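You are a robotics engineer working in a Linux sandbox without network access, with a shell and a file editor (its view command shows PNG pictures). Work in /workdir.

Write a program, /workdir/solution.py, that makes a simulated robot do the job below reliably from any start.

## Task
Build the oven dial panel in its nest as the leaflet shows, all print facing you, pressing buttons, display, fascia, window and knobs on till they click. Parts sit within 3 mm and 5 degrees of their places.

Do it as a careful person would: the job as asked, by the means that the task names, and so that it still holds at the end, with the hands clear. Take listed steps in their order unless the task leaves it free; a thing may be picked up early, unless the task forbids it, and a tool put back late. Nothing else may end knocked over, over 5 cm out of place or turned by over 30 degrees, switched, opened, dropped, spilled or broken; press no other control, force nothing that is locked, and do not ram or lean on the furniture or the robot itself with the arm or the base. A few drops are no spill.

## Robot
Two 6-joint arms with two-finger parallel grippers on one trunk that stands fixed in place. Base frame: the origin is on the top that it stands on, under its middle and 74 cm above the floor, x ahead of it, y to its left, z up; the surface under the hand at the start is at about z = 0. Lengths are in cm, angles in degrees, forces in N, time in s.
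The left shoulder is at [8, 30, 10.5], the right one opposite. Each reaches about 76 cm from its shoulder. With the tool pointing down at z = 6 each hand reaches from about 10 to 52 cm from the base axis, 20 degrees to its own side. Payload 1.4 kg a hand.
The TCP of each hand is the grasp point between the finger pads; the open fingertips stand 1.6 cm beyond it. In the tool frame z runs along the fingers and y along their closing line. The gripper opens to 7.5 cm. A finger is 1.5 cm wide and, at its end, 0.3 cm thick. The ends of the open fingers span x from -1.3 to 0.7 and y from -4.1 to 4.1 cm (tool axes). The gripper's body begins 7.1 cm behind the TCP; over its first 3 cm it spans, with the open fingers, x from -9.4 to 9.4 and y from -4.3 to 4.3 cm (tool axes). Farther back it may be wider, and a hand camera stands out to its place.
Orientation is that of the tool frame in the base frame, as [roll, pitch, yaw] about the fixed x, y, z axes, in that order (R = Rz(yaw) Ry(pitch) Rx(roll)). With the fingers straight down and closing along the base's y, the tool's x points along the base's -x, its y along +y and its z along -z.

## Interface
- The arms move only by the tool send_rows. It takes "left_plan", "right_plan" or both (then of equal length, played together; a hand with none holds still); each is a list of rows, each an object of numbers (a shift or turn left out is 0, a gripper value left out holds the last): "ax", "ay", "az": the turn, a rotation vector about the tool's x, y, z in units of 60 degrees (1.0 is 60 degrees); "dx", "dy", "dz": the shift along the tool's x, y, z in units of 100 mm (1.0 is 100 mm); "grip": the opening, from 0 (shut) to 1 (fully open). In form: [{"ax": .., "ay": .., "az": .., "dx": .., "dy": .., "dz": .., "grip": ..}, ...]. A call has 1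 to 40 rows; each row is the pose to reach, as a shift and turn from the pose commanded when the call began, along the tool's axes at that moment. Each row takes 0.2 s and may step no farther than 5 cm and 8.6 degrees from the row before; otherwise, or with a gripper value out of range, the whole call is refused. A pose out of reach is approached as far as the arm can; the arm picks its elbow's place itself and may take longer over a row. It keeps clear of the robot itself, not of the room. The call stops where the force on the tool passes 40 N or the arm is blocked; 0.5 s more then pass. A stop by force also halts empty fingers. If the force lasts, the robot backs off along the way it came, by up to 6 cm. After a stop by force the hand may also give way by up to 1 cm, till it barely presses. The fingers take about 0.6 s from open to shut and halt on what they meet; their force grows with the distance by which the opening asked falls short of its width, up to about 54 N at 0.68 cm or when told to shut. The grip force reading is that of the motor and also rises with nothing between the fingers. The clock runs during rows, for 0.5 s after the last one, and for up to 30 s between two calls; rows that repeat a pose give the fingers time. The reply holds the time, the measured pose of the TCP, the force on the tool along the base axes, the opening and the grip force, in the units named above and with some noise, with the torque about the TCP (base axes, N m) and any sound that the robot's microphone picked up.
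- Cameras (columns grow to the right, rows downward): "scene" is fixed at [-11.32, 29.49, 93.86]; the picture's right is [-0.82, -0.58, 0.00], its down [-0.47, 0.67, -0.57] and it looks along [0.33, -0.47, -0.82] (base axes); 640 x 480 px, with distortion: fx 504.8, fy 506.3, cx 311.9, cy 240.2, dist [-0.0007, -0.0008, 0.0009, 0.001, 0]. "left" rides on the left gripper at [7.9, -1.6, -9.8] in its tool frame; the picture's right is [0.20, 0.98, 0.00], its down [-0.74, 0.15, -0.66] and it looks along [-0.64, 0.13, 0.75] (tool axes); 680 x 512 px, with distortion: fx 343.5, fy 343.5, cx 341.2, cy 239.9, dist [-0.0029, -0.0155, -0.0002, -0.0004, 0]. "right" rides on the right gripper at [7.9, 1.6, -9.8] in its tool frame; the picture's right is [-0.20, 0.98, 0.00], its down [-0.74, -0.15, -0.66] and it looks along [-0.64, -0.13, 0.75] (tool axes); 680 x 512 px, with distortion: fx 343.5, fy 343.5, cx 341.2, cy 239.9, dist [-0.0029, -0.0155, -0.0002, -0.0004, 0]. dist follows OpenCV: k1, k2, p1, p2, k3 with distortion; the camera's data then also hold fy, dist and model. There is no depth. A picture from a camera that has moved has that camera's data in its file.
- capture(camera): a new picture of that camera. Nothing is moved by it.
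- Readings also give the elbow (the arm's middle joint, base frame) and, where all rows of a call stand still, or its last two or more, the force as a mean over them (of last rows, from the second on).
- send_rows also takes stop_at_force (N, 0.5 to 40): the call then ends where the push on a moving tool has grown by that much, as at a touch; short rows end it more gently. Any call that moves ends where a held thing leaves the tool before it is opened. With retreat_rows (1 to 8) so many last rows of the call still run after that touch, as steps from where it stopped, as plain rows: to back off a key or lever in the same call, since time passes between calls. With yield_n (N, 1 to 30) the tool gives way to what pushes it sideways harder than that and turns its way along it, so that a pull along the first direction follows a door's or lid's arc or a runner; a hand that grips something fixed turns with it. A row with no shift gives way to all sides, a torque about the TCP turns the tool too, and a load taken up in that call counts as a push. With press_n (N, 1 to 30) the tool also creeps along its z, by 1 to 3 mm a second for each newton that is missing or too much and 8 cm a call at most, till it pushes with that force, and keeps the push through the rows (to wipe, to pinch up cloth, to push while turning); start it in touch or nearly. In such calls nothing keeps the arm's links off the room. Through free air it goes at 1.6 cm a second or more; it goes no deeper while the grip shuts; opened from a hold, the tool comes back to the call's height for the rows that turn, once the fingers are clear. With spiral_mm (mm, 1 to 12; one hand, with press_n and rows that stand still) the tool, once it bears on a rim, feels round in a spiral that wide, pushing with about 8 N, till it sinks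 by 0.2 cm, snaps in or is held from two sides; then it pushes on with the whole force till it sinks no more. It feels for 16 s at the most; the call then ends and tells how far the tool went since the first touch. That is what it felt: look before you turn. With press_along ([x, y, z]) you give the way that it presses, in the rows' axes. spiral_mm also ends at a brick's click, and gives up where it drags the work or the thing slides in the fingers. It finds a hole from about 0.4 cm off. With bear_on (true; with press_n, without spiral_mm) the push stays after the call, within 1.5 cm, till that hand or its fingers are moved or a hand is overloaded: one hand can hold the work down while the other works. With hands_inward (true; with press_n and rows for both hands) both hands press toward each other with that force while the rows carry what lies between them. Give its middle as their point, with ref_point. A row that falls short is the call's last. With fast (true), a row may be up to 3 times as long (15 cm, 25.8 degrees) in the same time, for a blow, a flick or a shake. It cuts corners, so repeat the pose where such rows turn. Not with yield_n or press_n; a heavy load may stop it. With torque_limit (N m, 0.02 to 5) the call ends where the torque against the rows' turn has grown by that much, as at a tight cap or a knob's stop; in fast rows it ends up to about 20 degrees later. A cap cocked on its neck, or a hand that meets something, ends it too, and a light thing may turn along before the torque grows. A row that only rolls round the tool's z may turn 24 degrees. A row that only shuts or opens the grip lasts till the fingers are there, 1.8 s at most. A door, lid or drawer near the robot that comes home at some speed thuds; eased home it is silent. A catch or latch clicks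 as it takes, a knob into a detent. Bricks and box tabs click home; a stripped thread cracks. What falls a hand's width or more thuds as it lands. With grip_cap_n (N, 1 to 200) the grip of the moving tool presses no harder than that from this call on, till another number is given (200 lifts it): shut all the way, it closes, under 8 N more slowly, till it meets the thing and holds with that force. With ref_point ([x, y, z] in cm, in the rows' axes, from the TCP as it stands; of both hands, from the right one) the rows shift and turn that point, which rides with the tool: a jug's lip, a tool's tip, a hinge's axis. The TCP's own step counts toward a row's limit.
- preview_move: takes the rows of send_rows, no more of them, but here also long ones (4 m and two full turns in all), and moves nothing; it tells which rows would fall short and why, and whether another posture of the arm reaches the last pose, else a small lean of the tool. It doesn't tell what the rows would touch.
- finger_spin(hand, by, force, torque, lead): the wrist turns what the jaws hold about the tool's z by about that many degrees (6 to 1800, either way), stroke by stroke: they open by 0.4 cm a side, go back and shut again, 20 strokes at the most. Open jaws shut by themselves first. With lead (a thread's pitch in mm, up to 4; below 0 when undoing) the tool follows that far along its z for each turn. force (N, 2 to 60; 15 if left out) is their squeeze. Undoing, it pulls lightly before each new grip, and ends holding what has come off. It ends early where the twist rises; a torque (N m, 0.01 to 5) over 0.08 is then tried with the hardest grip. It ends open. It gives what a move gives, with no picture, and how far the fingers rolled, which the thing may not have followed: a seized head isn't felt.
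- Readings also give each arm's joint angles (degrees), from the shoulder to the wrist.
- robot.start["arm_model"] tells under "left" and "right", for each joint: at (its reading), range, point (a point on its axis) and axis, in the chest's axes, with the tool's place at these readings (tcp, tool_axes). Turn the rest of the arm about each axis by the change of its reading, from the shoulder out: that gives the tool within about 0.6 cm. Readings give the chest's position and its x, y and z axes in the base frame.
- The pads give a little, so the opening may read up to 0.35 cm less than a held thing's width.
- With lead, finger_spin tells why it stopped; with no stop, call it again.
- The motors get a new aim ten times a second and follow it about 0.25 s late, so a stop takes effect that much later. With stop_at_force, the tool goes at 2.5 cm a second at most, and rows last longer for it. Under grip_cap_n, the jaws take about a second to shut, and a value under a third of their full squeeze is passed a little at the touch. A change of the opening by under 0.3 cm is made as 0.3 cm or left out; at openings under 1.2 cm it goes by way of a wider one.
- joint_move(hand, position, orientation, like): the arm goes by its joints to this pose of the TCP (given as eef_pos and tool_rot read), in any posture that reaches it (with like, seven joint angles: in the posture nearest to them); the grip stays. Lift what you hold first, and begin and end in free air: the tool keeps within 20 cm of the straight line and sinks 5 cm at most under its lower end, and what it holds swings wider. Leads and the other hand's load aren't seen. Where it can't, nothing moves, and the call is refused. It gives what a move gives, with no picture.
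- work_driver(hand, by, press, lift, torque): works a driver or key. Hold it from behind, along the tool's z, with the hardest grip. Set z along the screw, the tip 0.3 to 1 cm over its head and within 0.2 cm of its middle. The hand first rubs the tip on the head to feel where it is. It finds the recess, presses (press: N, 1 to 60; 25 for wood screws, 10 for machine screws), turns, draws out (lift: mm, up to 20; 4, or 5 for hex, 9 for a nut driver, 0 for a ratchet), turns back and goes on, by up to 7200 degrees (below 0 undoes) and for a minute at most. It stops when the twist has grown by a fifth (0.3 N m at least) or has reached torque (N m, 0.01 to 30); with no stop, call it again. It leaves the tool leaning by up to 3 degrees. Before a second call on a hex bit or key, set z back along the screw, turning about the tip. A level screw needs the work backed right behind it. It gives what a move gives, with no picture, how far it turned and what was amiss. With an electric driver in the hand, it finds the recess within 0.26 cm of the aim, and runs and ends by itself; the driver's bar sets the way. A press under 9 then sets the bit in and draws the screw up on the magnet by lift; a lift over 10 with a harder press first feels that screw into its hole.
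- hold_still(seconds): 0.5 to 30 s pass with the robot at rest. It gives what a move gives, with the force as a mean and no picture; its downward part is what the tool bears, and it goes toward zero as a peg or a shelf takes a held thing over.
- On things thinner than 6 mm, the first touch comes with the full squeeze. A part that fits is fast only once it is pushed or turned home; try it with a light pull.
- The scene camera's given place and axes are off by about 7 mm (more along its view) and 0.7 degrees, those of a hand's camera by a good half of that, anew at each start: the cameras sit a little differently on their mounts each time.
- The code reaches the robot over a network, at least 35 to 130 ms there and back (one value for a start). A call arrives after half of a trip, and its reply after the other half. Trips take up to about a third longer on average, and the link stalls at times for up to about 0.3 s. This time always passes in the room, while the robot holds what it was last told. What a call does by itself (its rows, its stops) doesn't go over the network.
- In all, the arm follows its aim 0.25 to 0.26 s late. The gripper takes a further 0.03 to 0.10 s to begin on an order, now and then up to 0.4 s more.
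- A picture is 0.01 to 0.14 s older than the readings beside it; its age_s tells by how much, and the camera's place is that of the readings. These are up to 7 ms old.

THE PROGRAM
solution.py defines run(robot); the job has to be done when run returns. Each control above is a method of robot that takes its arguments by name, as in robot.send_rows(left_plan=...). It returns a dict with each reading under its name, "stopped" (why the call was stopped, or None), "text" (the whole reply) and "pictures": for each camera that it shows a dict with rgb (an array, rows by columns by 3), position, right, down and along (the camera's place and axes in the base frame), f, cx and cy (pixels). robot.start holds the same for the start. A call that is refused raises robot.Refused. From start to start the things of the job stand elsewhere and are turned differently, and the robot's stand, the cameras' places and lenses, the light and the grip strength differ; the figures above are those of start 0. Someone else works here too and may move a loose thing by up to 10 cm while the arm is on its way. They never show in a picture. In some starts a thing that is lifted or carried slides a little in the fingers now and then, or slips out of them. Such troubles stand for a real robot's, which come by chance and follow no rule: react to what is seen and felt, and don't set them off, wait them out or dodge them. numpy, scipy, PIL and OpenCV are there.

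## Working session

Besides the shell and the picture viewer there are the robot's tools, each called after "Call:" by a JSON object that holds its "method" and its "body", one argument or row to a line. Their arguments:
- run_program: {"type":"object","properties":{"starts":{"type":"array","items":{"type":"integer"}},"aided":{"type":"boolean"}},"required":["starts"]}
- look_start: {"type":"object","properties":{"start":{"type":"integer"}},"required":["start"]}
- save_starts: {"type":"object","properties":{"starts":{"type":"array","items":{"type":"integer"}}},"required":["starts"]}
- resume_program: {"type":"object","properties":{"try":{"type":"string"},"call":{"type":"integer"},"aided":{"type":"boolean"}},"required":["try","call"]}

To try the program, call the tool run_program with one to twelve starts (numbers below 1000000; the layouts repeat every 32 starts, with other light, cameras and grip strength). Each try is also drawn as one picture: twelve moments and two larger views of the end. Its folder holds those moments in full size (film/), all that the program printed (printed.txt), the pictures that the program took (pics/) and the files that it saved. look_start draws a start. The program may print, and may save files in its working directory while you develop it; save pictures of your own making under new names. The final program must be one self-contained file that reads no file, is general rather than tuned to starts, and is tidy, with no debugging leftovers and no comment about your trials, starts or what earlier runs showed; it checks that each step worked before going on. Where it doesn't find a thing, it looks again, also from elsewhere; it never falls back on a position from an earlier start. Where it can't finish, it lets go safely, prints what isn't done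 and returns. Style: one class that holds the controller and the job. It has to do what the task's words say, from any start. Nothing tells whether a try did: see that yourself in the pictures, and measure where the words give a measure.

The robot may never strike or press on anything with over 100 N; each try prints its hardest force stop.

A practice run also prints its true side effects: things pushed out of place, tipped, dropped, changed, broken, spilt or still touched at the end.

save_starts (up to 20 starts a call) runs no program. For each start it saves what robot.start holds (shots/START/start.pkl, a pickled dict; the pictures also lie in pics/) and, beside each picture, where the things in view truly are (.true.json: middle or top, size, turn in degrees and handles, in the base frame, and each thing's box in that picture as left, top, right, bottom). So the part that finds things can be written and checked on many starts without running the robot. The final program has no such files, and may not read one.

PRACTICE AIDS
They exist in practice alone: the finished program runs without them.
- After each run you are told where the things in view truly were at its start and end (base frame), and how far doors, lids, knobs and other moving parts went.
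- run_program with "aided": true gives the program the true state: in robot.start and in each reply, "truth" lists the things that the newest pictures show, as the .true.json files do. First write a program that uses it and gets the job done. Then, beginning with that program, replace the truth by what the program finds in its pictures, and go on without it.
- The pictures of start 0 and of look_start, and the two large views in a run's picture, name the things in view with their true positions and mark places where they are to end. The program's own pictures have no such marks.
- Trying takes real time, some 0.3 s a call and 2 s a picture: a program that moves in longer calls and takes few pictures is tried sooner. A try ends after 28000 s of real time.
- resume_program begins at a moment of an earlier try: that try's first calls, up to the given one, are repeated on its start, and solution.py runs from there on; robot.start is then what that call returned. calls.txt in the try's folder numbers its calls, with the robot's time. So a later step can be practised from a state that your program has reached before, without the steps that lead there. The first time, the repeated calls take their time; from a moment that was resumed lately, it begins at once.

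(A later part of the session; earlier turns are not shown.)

View /workdir/view/a.png

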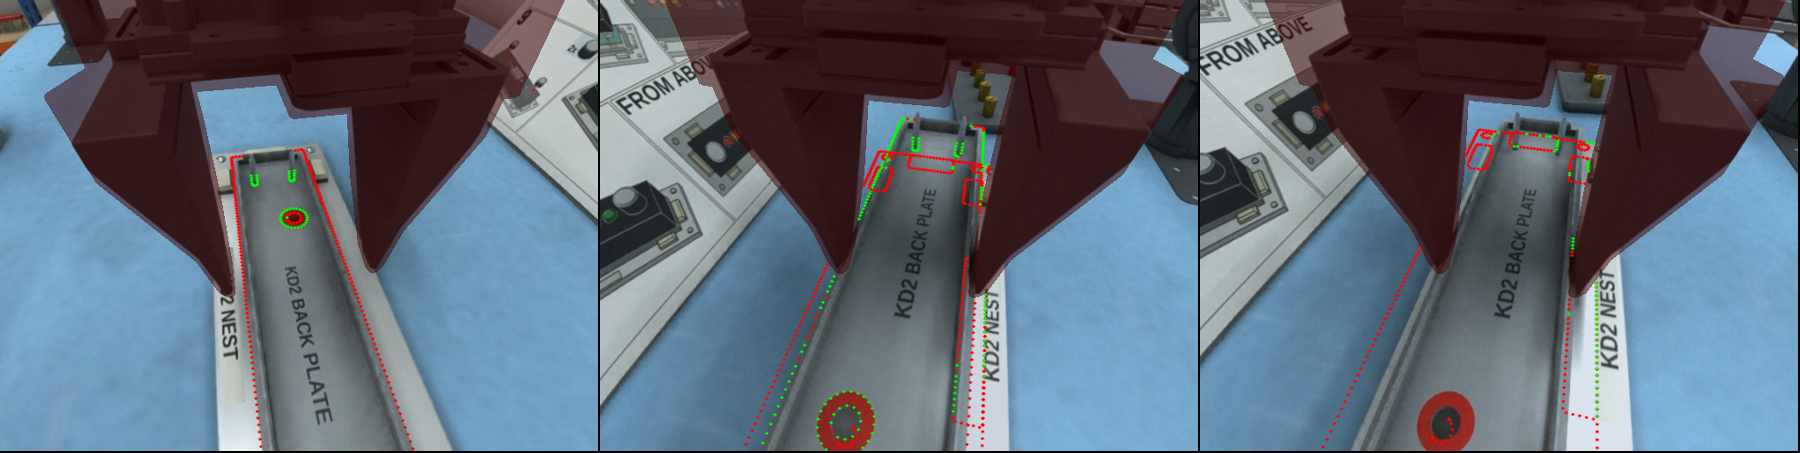

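```bash
cd /workdir && ls && wc -l src/* dev/hooks.py && cat build.sh
```

```text
build.sh
dev
pics
runs
shots
solution.py
src
src_old
src_v1
start0
view
  131 src/a_geo.py
  131 src/b_shapes.py
  178 src/c_parts.py
  225 src/d_vision.py
  257 src/e_map.py
  198 src/f_move.py
  217 src/g_plan.py
  233 src/h_job.py
  103 dev/hooks.py
 1673 total
#!/bin/sh
# build.sh [final]
cd /workdir; if [ "$1" = final ]; then cat src/*.py > solution.py; else cat src/*.py dev/hooks.py $1 > solution.py; fi; python -c "import ast;ast.parse(open('/workdir/solution.py').read())"; wc -l solution.py
```

```bash
cd /workdir && cat src/a_geo.py src/b_shapes.py src/c_parts.py
```

```text
"""Builds the oven dial panel in its nest.

Lengths are in cm and angles in degrees. Poses are 4 x 4 matrices.
"""
from itertools import islice, product
from types import SimpleNamespace as Record

import cv2
import numpy as np
from scipy.linalg import block_diag
from scipy.spatial.transform import Rotation

# ---------------------------------------------------------------- geometry

X, Y, Z = np.eye(3)


def shift(x=0.0, y=0.0, z=0.0):
    pose = np.eye(4)
    pose[:3, 3] = x, y, z
    return pose


def turn(axis, degrees):
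    pose = np.eye(4)
    pose[:3, :3] = cv2.Rodrigues(np.radians(degrees) * np.asarray(axis, float))[0]
    return pose


def inverse(pose):
    result = np.eye(4)
    result[:3, :3] = pose[:3, :3].T
    result[:3, 3] = -pose[:3, :3].T @ pose[:3, 3]
    return result


def apply(pose, points):
    return np.asarray(points, float) @ pose[:3, :3].T + pose[:3, 3]


def to_pose(twist):
    """Pose from a shift (cm) and a rotation vector (degrees)."""
    return shift(*twist[:3]) @ turn(twist[3:], 1.0)


def to_twist(pose):
    return np.append(pose[:3, 3], Rotation.from_matrix(pose[:3, :3]).as_rotvec(degrees=True))


def adjoint(pose):
    """Maps a small twist in the pose's own frame to the outer frame."""
    rot, (x, y, z) = pose[:3, :3], np.radians(pose[:3, 3])
    result = np.zeros((6, 6))
    result[:3, :3] = result[3:, 3:] = rot
    result[:3, 3:] = np.array([[0, -z, y], [z, 0, -x], [-y, x, 0]]) @ rot
    return result


def spread(*sigmas):
    return np.diag(np.square(sigmas))


def yaw_of(pose):
    return np.degrees(np.arctan2(pose[1, 0], pose[0, 0]))


def lean_of(pose):
    return np.degrees(np.arccos(np.clip(pose[2, 2], -1, 1)))


def unit(vectors):
    return vectors / (np.linalg.norm(vectors, axis=-1, keepdims=True) + 1e-9)


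# ---------------------------------------------------------------- the arms

SHOULDER = {"left": np.array([6.0, 30.0, 10.5]), "right": np.array([6.0, -30.0, 10.5])}
JOINT_LOW = np.array([-140.0, -88.0, 2.0, -88.0, -88.0, -118.0])
JOINT_HIGH = np.array([140.0, 118.0, 175.0, 88.0, 88.0, 118.0])
UPPER_ARM, FOREARM, WRIST = 26.4, (24.5, 0.0, 6.0), 7.4
TOOL = (4.4, 0.0, 16.63)
DOWN = turn(Y, 180)


def joint_frames(hand, q):
    """The frames of the six joints and, last, of the tool."""
    links = (turn(Z, q[0]), shift(x=2) @ turn(Y, q[1]), shift(z=UPPER_ARM) @ turn(Y, q[2] - 90),
             shift(*FOREARM) @ turn(Y, q[3] - 90), shift(z=-WRIST) @ turn(X, q[4]), turn(Z, q[5]),
             DOWN @ shift(*TOOL))
    frames = [shift(*SHOULDER[hand])]
    for link in links:
        frames.append(frames[-1] @ link)
    return frames[1:]


def tool_pose(hand, q):
    return joint_frames(hand, q)[-1]


def joint_twists(frames):
    """How a degree of each joint moves the tool, as twists in the base frame."""
    return np.column_stack([adjoint(frame)[:, axis] for frame, axis in zip(frames, (5, 4, 4, 4, 3, 5))])


def joints_for(hand, pose):
    """Joint angles that give the tool this pose, or None beyond the arm's length."""
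    wrist = apply(pose, np.negative(TOOL)) - SHOULDER[hand]
    azimuth = np.degrees(np.arctan2(wrist[1], wrist[0]))
    pitch, side, roll = Rotation.from_matrix((turn(Z, -azimuth) @ pose @ DOWN)[:3, :3]).as_euler("YXZ")
    out, up = np.hypot(*wrist[:2]) - 2 + WRIST * np.sin(pitch), wrist[2] + WRIST * np.cos(pitch)
    forearm = np.linalg.norm(FOREARM)
    cosine = (out ** 2 + up ** 2 - UPPER_ARM ** 2 - forearm ** 2) / (2 * UPPER_ARM * forearm)
    if abs(cosine) > 1:
        return None
    bend = np.arccos(cosine)
    shoulder = np.arctan2(out, up) - np.arctan2(forearm * np.sin(bend), UPPER_ARM + forearm * cosine)
    elbow = bend + np.arctan2(FOREARM[2], FOREARM[0])
    return np.append(azimuth, np.degrees([shoulder, elbow, pitch + np.pi - shoulder - elbow, side, roll]))


def read_tool(reply, hand):
    pose = shift(*reply[hand + "_eef_pos"])
    pose[:3, :3] = Rotation.from_euler("xyz", reply[hand + "_tool_rot"], degrees=True).as_matrix()
    return pose


def read_camera(picture):
    pose = shift(*picture["position"])
    pose[:3, :3] = Rotation.from_matrix(np.transpose([picture[k] for k in ("right", "down", "along")])).as_matrix()
    return pose


# ---------------------------------------------------------------- shapes
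# A shape is a set of sample points on the edges of convex solids and printed marks. Each sample
# knows the two faces that meet there: their normals, their colours and the way out of each.

ANY = (np.nan,) * 3
TABLE, BLUE, GREEN = (112, 158, 192), (48, 78, 140), (36, 92, 70)
BLACK, DARK, GREY, LIGHT = (32, 34, 37), (68, 70, 73), (132, 137, 140), (175, 180, 180)
WHITE, GOLD, BRASS, RED = (205, 212, 208), (165, 145, 70), (90, 65, 15), (165, 48, 44)


def rectangle(x, y, length, width):
    return np.array([x, y]) + np.array([[-1, -1], [1, -1], [1, 1], [-1, 1]]) * [length / 2, width / 2]


def circle(x, y, diameter, corners=24):
    angle = np.arange(corners) * 2 * np.pi / corners
    return np.array([x, y]) + np.column_stack([np.cos(angle), np.sin(angle)]) * diameter / 2


def rounded(length, width, radius):
    return np.vstack([circle(x, y, 2 * radius, 12)[np.arange(3 * k + 6, 3 * k + 10) % 12]
                      for k, (x, y) in enumerate(rectangle(0, 0, length - 2 * radius, width - 2 * radius))])


def edge(start, end, normals, insides, colours, behind, crease=True, spacing=0.25):
    """Samples of the edge between two faces; `insides` holds a point of each face."""
    start, end = np.asarray(start, float), np.asarray(end, float)
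    length, along = np.linalg.norm(end - start), unit(end - start)
    count = max(1, int(length / spacing + 0.1337))
    outs = unit(np.cross(along, normals))
    outs *= np.sign(np.sum(outs * (start - np.asarray(insides)), axis=1, keepdims=True))
    rest = np.concatenate([along, *normals, *outs, *colours, behind, [crease]])
    points = start + np.outer((np.arange(count) + 0.5) / count, end - start)
    return np.hstack([points, np.tile(rest, (count, 1))])


def mark(outline, z, colour, behind):
    """A flat, convex patch that faces up."""
    ring = np.column_stack([outline, np.full(len(outline), z)])
    edges = [edge(a, b, [Z, -Z], [ring.mean(0)] * 2, [colour, colour], behind)
             for a, b in zip(ring, np.roll(ring, -1, 0))]
    return Record(edges=np.vstack(edges), solids=[])


def solid(tiers, colour, side=None, behind=ANY, show="top sides foot"):
    """A convex solid through (outline, height) tiers, from the foot up; `show` names its usable edges."""
    rings = np.array([np.column_stack([outline, np.full(len(outline), z)]) for outline, z in tiers])
    onward, count = np.roll(rings, -1, 1), rings.shape[1]
    walls = unit(np.cross(onward[:-1] - rings[:-1], rings[1:] - rings[:-1]))
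    normals = np.concatenate([np.tile(-Z, (1, count, 1)), walls, np.tile(Z, (1, count, 1))])
    middles = np.concatenate([np.tile(rings[0].mean(0), (1, count, 1)),
                              (rings[:-1] + onward[:-1] + rings[1:] + onward[1:]) / 4,
                              np.tile(rings[-1].mean(0), (1, count, 1))])
    crease, side = side is not None, colour if side is None else side
    edges = [np.zeros((0, 28))]
    for k, i in product(range(len(rings)), range(count)):
        top = k == len(rings) - 1
        if ("top" if k else "foot") in show:
            edges.append(edge(rings[k, i], onward[k, i], normals[[k + 1, k], i], middles[[k + 1, k], i],
                              [colour if top else side, side], behind, crease and top))
        if k and "sides" in show:
            edges.append(edge(rings[k - 1, i], rings[k, i], normals[k, [i - 1, i]], middles[k, [i - 1, i]],
                              [side, side], behind, False, 0.2))
    planes = np.dstack([normals, np.sum(normals * middles, axis=2)]).reshape(-1, 4)
    return Record(edges=np.vstack(edges), solids=[planes[count - 1:1 - count]])


def block(outline, foot, top, *looks, **more):
    return solid([(outline, foot), (outline, top)], *looks, **more)


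def bulk(x, y, length, width, foot, top):
    """A box that is in the way but shows no edges."""
    return block(rectangle(x, y, length, width), foot, top, ANY, show="")


def hollow(shape):
    """The same edges, hiding nothing."""
    return Record(edges=shape.edges, solids=[])


def plain(shape):
    """The same solids, showing no edges."""
    return Record(edges=shape.edges[:0], solids=shape.solids)


def joined(shapes):
    return Record(edges=np.vstack([s.edges for s in shapes]), solids=[p for s in shapes for p in s.solids])


def moved(shape, pose):
    edges, rot = shape.edges.copy(), pose[:3, :3]
    edges[:, :18] = (edges[:, :18].reshape(-1, 3) @ rot.T).reshape(-1, 18)
    edges[:, :3] += pose[:3, 3]
    solids = [np.column_stack([p[:, :3] @ rot.T, p[:, 3] + p[:, :3] @ rot.T @ pose[:3, 3]])
              for p in shape.solids]
    return Record(edges=edges, solids=solids)


def hidden(points, eye, solids):
    """Which points some solid hides from the eye."""
    rays = eye - points
    points = points + 0.04 * unit(rays)
    result = np.zeros(len(points), bool)
    for planes in solids:
        speed, room = rays @ planes[:, :3].T, planes[:, 3] - 0.02 - points @ planes[:, :3].T
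        when = room / np.where(speed == 0, 1e-9, speed)
        enter, leave = np.where(speed < 0, when, 0).max(1), np.where(speed >= 0, when, 1).min(1)
        result |= np.maximum(enter, 0) < leave
    return result


def visible_edges(shape, eye):
    """The samples that the eye sees, with the way across each and the colours on its two sides."""
    edges = shape.edges
    rays = eye - edges[:, :3]
    first, second = np.sum(rays * edges[:, 6:9], 1) > 0, np.sum(rays * edges[:, 9:12], 1) > 0
    index = np.flatnonzero((first != second) | (first & (edges[:, 27] > 0)))
    index = index[~hidden(edges[index, :3], eye, shape.solids)]
    edges, first, both = edges[index], first[index, None], (first & second)[index, None]
    return Record(index=index, points=edges[:, :3], along=edges[:, 3:6],
                  across=np.where(first, edges[:, 12:15], edges[:, 15:18]),
                  inner=np.where(first, edges[:, 18:21], edges[:, 21:24]),
                  outer=np.where(both, edges[:, 21:24], edges[:, 24:27]))


def distances(points, solids):
    """How far each point lies outside the nearest solid, at least."""
    planes, starts = np.vstack(solids), np.cumsum([0] + [len(planes) for planes in solids[:-1]])
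    return np.maximum.reduceat(points @ planes[:, :3].T - planes[:, 3], starts, axis=-1).min(-1)


# ---------------------------------------------------------------- the things of the job
# In its own frame a thing's x runs along its length and its print reads from -y.

BUTTON_COLOURS = {"red": RED, "orange": (190, 110, 40), "yellow": (200, 184, 52), "white": WHITE,
                  "blue": (52, 92, 172), "green": (45, 135, 70)}
SWITCHES = (-7.7, -5.9, -4.1, 4.1, 5.9, 7.7)
POSTS = tuple(product((-10.0, 10.0), (1.4, -1.4)))
SHAFTS = (-10.6, 10.6)
KEY = (-6.0, 0.8)


def nest_shape():
    guides = [(x, 0, 1.2, 3.6) for x in (-13.6, 13.6)]
    guides += [(x, y, 2.4, 1.2) for x, y in product((-10.75, 10.75), (-3.53, 3.53))]
    return joined([block(rectangle(0, 0, 29.6, 9.4), -0.8, 0, LIGHT, None, TABLE),
                   mark(rectangle(0, -4.06, 9, 1.26), 0, ANY, ANY),
                   block(circle(*KEY, 0.78, 12), 0, 0.5, RED, None, LIGHT, "sides foot"),
                   *(mark(circle(x, y, 0.85, 12), 0.1, ANY, ANY) for x, y in rectangle(0, 0, 27.8, 7.56)),
                   *(solid([(rectangle(x, y, a, b), 0), (rectangle(x, y, a, b), 0.35),
                            (rectangle(x, y, a - 0.5, b - 0.5), 0.6)], ANY) for x, y, a, b in guides)])


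def plate_shape():
    return joined([hollow(block(rectangle(0, 0, 26, 5.8), 0, 0.8, GREY, None, TABLE)), bulk(0, 0, 25.9, 5.7, 0, 0.25),
                   *(bulk(0, y, 24, 0.12, 0, 1.15) for y in (-2.55, 2.55)),
                   *(bulk(x, 0, 0.12, 3.9, 0, 1.15) for x in (-12.64, 12.64)),
                   mark(circle(*KEY, 1.81), 0.3, RED, GREY), mark(circle(*KEY, 0.96, 12), 0.3, GREY, RED),
                   *(block(circle(x, y, 0.4, 8), 0.3, 1.2, DARK, None, GREY, "sides foot") for x, y in POSTS),
                   *(bulk(x, y, 0.25, 0.25, 0.3, 2.8) for x, y in POSTS)])


def board_shape():
    pieces = [block(rectangle(0, 0, 24.8, 4.62), -0.17, 0, GREEN, (110, 130, 110)),
              block(rectangle(0, 0.4, 3.8, 0.9), 0, 0.58, BLACK, None, GREEN)]
    for x, y in POSTS:
        pieces += [mark(circle(x, y, 0.85, 12), 0, GOLD, GREEN), mark(circle(x, y, 0.5, 8), 0, BLACK, GOLD)]
    for x in SHAFTS:
        pieces += [block(rectangle(x, 0, 1.4, 1.4), 0, 0.8, LIGHT, None, GREEN, "top"),
                   block(circle(x, 0, 0.88, 12), 0.8, 1.8, ANY, show="sides"),
                   block(circle(x, 0, 0.6, 12), 1.8, 2.6, ANY, show="sides"), bulk(x, 0, 0.3, 0.3, 2.6, 3.1)]
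    for x, colour in zip(SWITCHES, BUTTON_COLOURS.values()):
        pieces += [mark(rectangle(x, -1.15, 1.22, 0.47), 0, colour, GREEN),
                   block(rectangle(x, 0, 1.2, 1.2), 0, 0.4, BLACK, None, GREEN), bulk(x, 0, 0.3, 0.3, 0.4, 1.1)]
    return joined(pieces)


def fascia_shape():
    return joined([block(rectangle(0, 0, 26, 5.8), -3.3, 0, BLACK), mark(rectangle(0, 0, 5.2, 2.4), 0, ANY, ANY),
                   mark(rectangle(0, 2.09, 16.9, 0.12), 0, WHITE, BLACK),
                   *(mark(circle(x, 0, 1.09, 12), 0, ANY, TABLE) for x in SHAFTS),
                   *(mark(circle(x, 0, 1.55, 20), 0, ANY, TABLE) for x in SWITCHES)])


def display_shape():
    return joined([block(rectangle(0, 0, 5.0, 2.2), -0.89, 0, WHITE, show="sides foot"),
                   mark(rectangle(0, 0, 4.84, 2.05), 0, BLACK, WHITE),
                   mark(rectangle(0, 0.2, 3.85, 1.25), 0, WHITE, BLACK),
                   *(mark(circle(x, y, 0.33, 6), 0, BLACK, WHITE)
                     for x, y in product((-1.56, -0.695, 0.695, 1.56), (0.44, -0.03)))])


def window_shape():
    return joined([block(rectangle(0, 0, 5.8, 3.0), -0.55, 0, LIGHT, DARK, show="top"),
                   mark(rectangle(0, 0, 4.67, 1.87), 0, BLACK, LIGHT)])


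def button_shape(colour):
    return block(circle(0, 0, 1.4, 28), -1.8, -0.05, colour)


def spacer_shape():
    return joined([block(circle(0, 0, 1.2, 24), -1.8, 0, GOLD, BRASS),
                   mark(circle(0, 0, 0.5, 12), -0.05, BLACK, GOLD)])


def knob_shape():
    return joined([block(circle(0, 0, 2.8), -1.8, -0.05, BLACK), mark(circle(0, 0, 2.42), 0, LIGHT, BLACK)])


def tray_shape():
    tiers = [(rounded(26.8, 12.27, 0.77), -0.4), (rounded(27, 12.5, 0.77), 0.7)]
    return joined([hollow(solid(tiers, DARK, None, TABLE, "top foot")), bulk(0, 0, 26, 11.5, -0.4, 0),
                   *(bulk(0, y, 26, 0.3, 0, 0.65) for y in (-5.95, 5.95)),
                   *(bulk(x, 0, 0.3, 11.5, 0, 0.65) for x in (-13.2, 13.2))])


def rest_shape():
    return joined([block(rectangle(0, 0, 22, 12.4), -0.3, 0, BLUE, None, TABLE),
                   *(bulk(x, -3, 0.8, 5.6, 0, 1.1) for x in (-6, 6)),
                   *(bulk(x, 3.8, 5.8, 3.2, 0, 0.6) for x in (-4.5, 4.5))])


def finger_shape(opening):
    """The outline that the open fingers show to the hand's camera, in the tool's frame."""
    corners = np.array([[0.666, 2.387, -5.158], [0.667, 0.756, -1.253], [0.651, 0.379, 0.939], [0.333, 0.031, 1.606],
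                        [-0.737, -0.038, 1.182], [-5.124, 0.239, -3.679], [0.696, 0.01, 1.366], [0.696, 0.13, 1.366]])
    edges = []
    for side, (i, count) in product((1, -1), ((0, 30), (1, 16), (3, 6), (4, 40), (6, 4))):
        start, end, inside = (np.array([*corners[i:i + 2], (-0.5, 0.6, -4)]) + [0, opening / 2, 0]) * [1, side, 1]
        start, end = start + (end - start) * 0.08, end + (start - end) * 0.08
        normal = unit(np.cross(end - start, inside - start))
        edges.append(edge(start, end, [normal, -normal], [inside] * 2, [BLACK] * 2, GREY,
                          spacing=np.linalg.norm(end - start) / count))
    return Record(edges=np.vstack(edges), solids=[])


def grips(width, depth, yaws=(0, 180), at=(0.0, 0.0, 0.0), cost=0.0, tilts=(0, 15, 30, 42), rolls=(0,), swings=(0,)):
    """Ways to hold a thing with the fingertips `depth` below the point `at`, tilted about their closing line.

    A grip whose closing line is skew, by a roll or a swing, reaches farther but only serves to move the thing.
    """
    def pose(yaw, roll, tilt):
        return shift(*at) @ shift(z=0.45 - depth) @ turn(Z, yaw) @ turn(X, roll) @ turn(Y, -tilt) @ DOWN @ shift(z=-1.15)

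    angles = (sorted({*some, *np.negative(some)}) for some in (tilts, rolls, swings))
    return [Record(pose=pose(yaw + swing, roll, tilt), shut=pose(yaw + swing / 2, roll / 2, tilt), width=width,
                   tilt=abs(tilt), skew=np.hypot(roll, swing),
                   cost=cost + (min(abs(tilt), 45) / 20) ** 2 + np.hypot(roll, swing) / 3)
            for yaw, tilt, roll, swing in product(yaws, *angles)]


def kind(shape, length, width, low, high, colours, **more):
    """What is known of a kind of thing.

    `low` and `high` bound it along its z; `colours` fill its outline at the z of `face`, but for a `core`.
    A keyed thing has a right way round. It lies `raised` above the table (mean and deviation), perhaps on
    the things named in `lies_on`, and `leans` by about that much round its x and y, unless it lies `flat`.
    A part meets the panel `entry` above its seat. One that `clicks` is pressed with the fingers `span` apart.
    """
    facts = dict(shape=shape, length=length, width=width, low=low, high=high, colours=colours, core=None, count=1,
                 face=0.0, round=length == width, keyed=False, raised=(0.0, 0.02), leans=(0.1, 0.05), flat=True,
                 lies_on=(), grips=[], entry=0.0, clicks=False, span=0.0, opening=None, stances=[shift(z=-low)])
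    return Record(**{**facts, **more})


def small(shape, width, colours, **more):
    return kind(shape, width, width, -1.8, 0.0, colours, raised=(0.3, 0.25), leans=(3.0, 3.0),
                lies_on=("tray", "rest"), grips=grips(width, 1.1, yaws=(0,)), **more)


GROUND = ("nest", "tray", "rest")
SOCKET = (0.0, 0.4, 0.58)
KINDS = {
    "nest": kind(nest_shape(), 29.6, 9.4, -0.8, 0.6, [LIGHT, WHITE], keyed=True),
    "leaflet": kind(bulk(0, 0, 42, 29.7, -14, 0), 42.0, 29.7, -14.0, 0.0, [LIGHT, (215, 215, 205), (150, 152, 145)]),
    "tray": kind(tray_shape(), 27.0, 12.5, -0.4, 0.7, [DARK], face=0.3),
    "rest": kind(rest_shape(), 22.0, 12.4, -0.3, 1.1, [BLUE], keyed=True),
    "plate": kind(plate_shape(), 26.0, 5.8, 0.0, 2.8, [GREY], keyed=True, face=0.5, raised=(0.0, 0.3),
                  leans=(2.0, 1.0), entry=1.0,
                  grips=[g for x in (0, -4, 4) for g in grips(5.8, 0.0, at=(x, 0, 0.2), cost=abs(x) / 3)]),
    "fascia": kind(fascia_shape(), 26.0, 5.8, -3.3, 0.0, [BLACK, (45, 50, 55)], keyed=True, face=-1.5,
                   raised=(0.0, 0.3), leans=(2.0, 1.0), entry=0.65, clicks=True, span=4.1, opening=(5.0, 2.2),
                   grips=[g for x in (0, -4, 4) for g in grips(5.8, 1.9, at=(x, 0, 0), cost=abs(x) / 2)]
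                   + grips(5.8, 1.8, rolls=(9, 16))),
    "board": kind(board_shape(), 24.8, 4.6, -0.16, 3.2, [GREEN, (70, 112, 95)], keyed=True, raised=(0.9, 0.8),
                  leans=(7.0, 3.0), flat=False, lies_on=GROUND + ("plate", "fascia"), entry=0.7,
                  grips=grips(3.8, 0.5, (90, 270), SOCKET) + grips(0.9, 0.5, (0, 180), SOCKET, 1.0)),
    "window": kind(window_shape(), 5.8, 3.0, -0.9, 0.0, [GREY, LIGHT], core=(4.67, 1.87, [BLACK, (35, 42, 60)]),
                   raised=(0.8, 0.5), leans=(3.0, 2.0), lies_on=GROUND, entry=0.4, clicks=True,
                   grips=grips(3.0, 0.45, yaws=(0,)) + grips(5.8, 0.45, yaws=(90,), cost=1.0)),
    "display": kind(display_shape(), 5.0, 2.2, -1.4, 0.0, [BLACK, DARK], core=(3.85, 1.25, [DARK, GREY, LIGHT]),
                    keyed=True, raised=(0.1, 0.5), leans=(20.0, 6.0), lies_on=GROUND, entry=0.55, clicks=True,
                    stances=[shift(z=1.26) @ turn(X, 20)], grips=grips(2.2, 0.65) + grips(2.2, 0.8, rolls=(10, 20))
                    + grips(5.0, 0.7, (90, 270), cost=0.5, tilts=(0, 15, 30, 42, 52, 62), swings=(0, 8, 15))),
    **{name: small(button_shape(colour), 1.4, [colour, np.multiply(colour, 0.8 if colour is WHITE else 0.55)],
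                   face=-0.7, entry=0.7, clicks=True) for name, colour in BUTTON_COLOURS.items()},
    "knob": small(knob_shape(), 2.8, [LIGHT, WHITE], count=2, entry=1.2, clicks=True),
    "spacer": small(spacer_shape(), 1.2, [GOLD, BRASS], count=4, face=-0.6, entry=2.5),
}

# The leaflet's steps: each part, what it sits on, and its seat in the nest's frame.
STEPS = [Record(name=name, base=base, seat=shift(*at)) for name, base, at in (
    ("plate", "nest", (0, 0, 0)), *(("spacer", "nest", (x, y, 2.1)) for x, y in POSTS), ("board", "nest", (0, 0, 2.26)),
    *((name, "board", (x, 0, 4.48)) for name, x in zip(BUTTON_COLOURS, SWITCHES)), ("display", "board", (0, 0, 3.71)),
    ("fascia", "nest", (0, 0, 4.1)), ("window", "nest", (0, 0, 4.8)),
    *(("knob", "board", (x, 0, 6.0)) for x in SHAFTS))]
```

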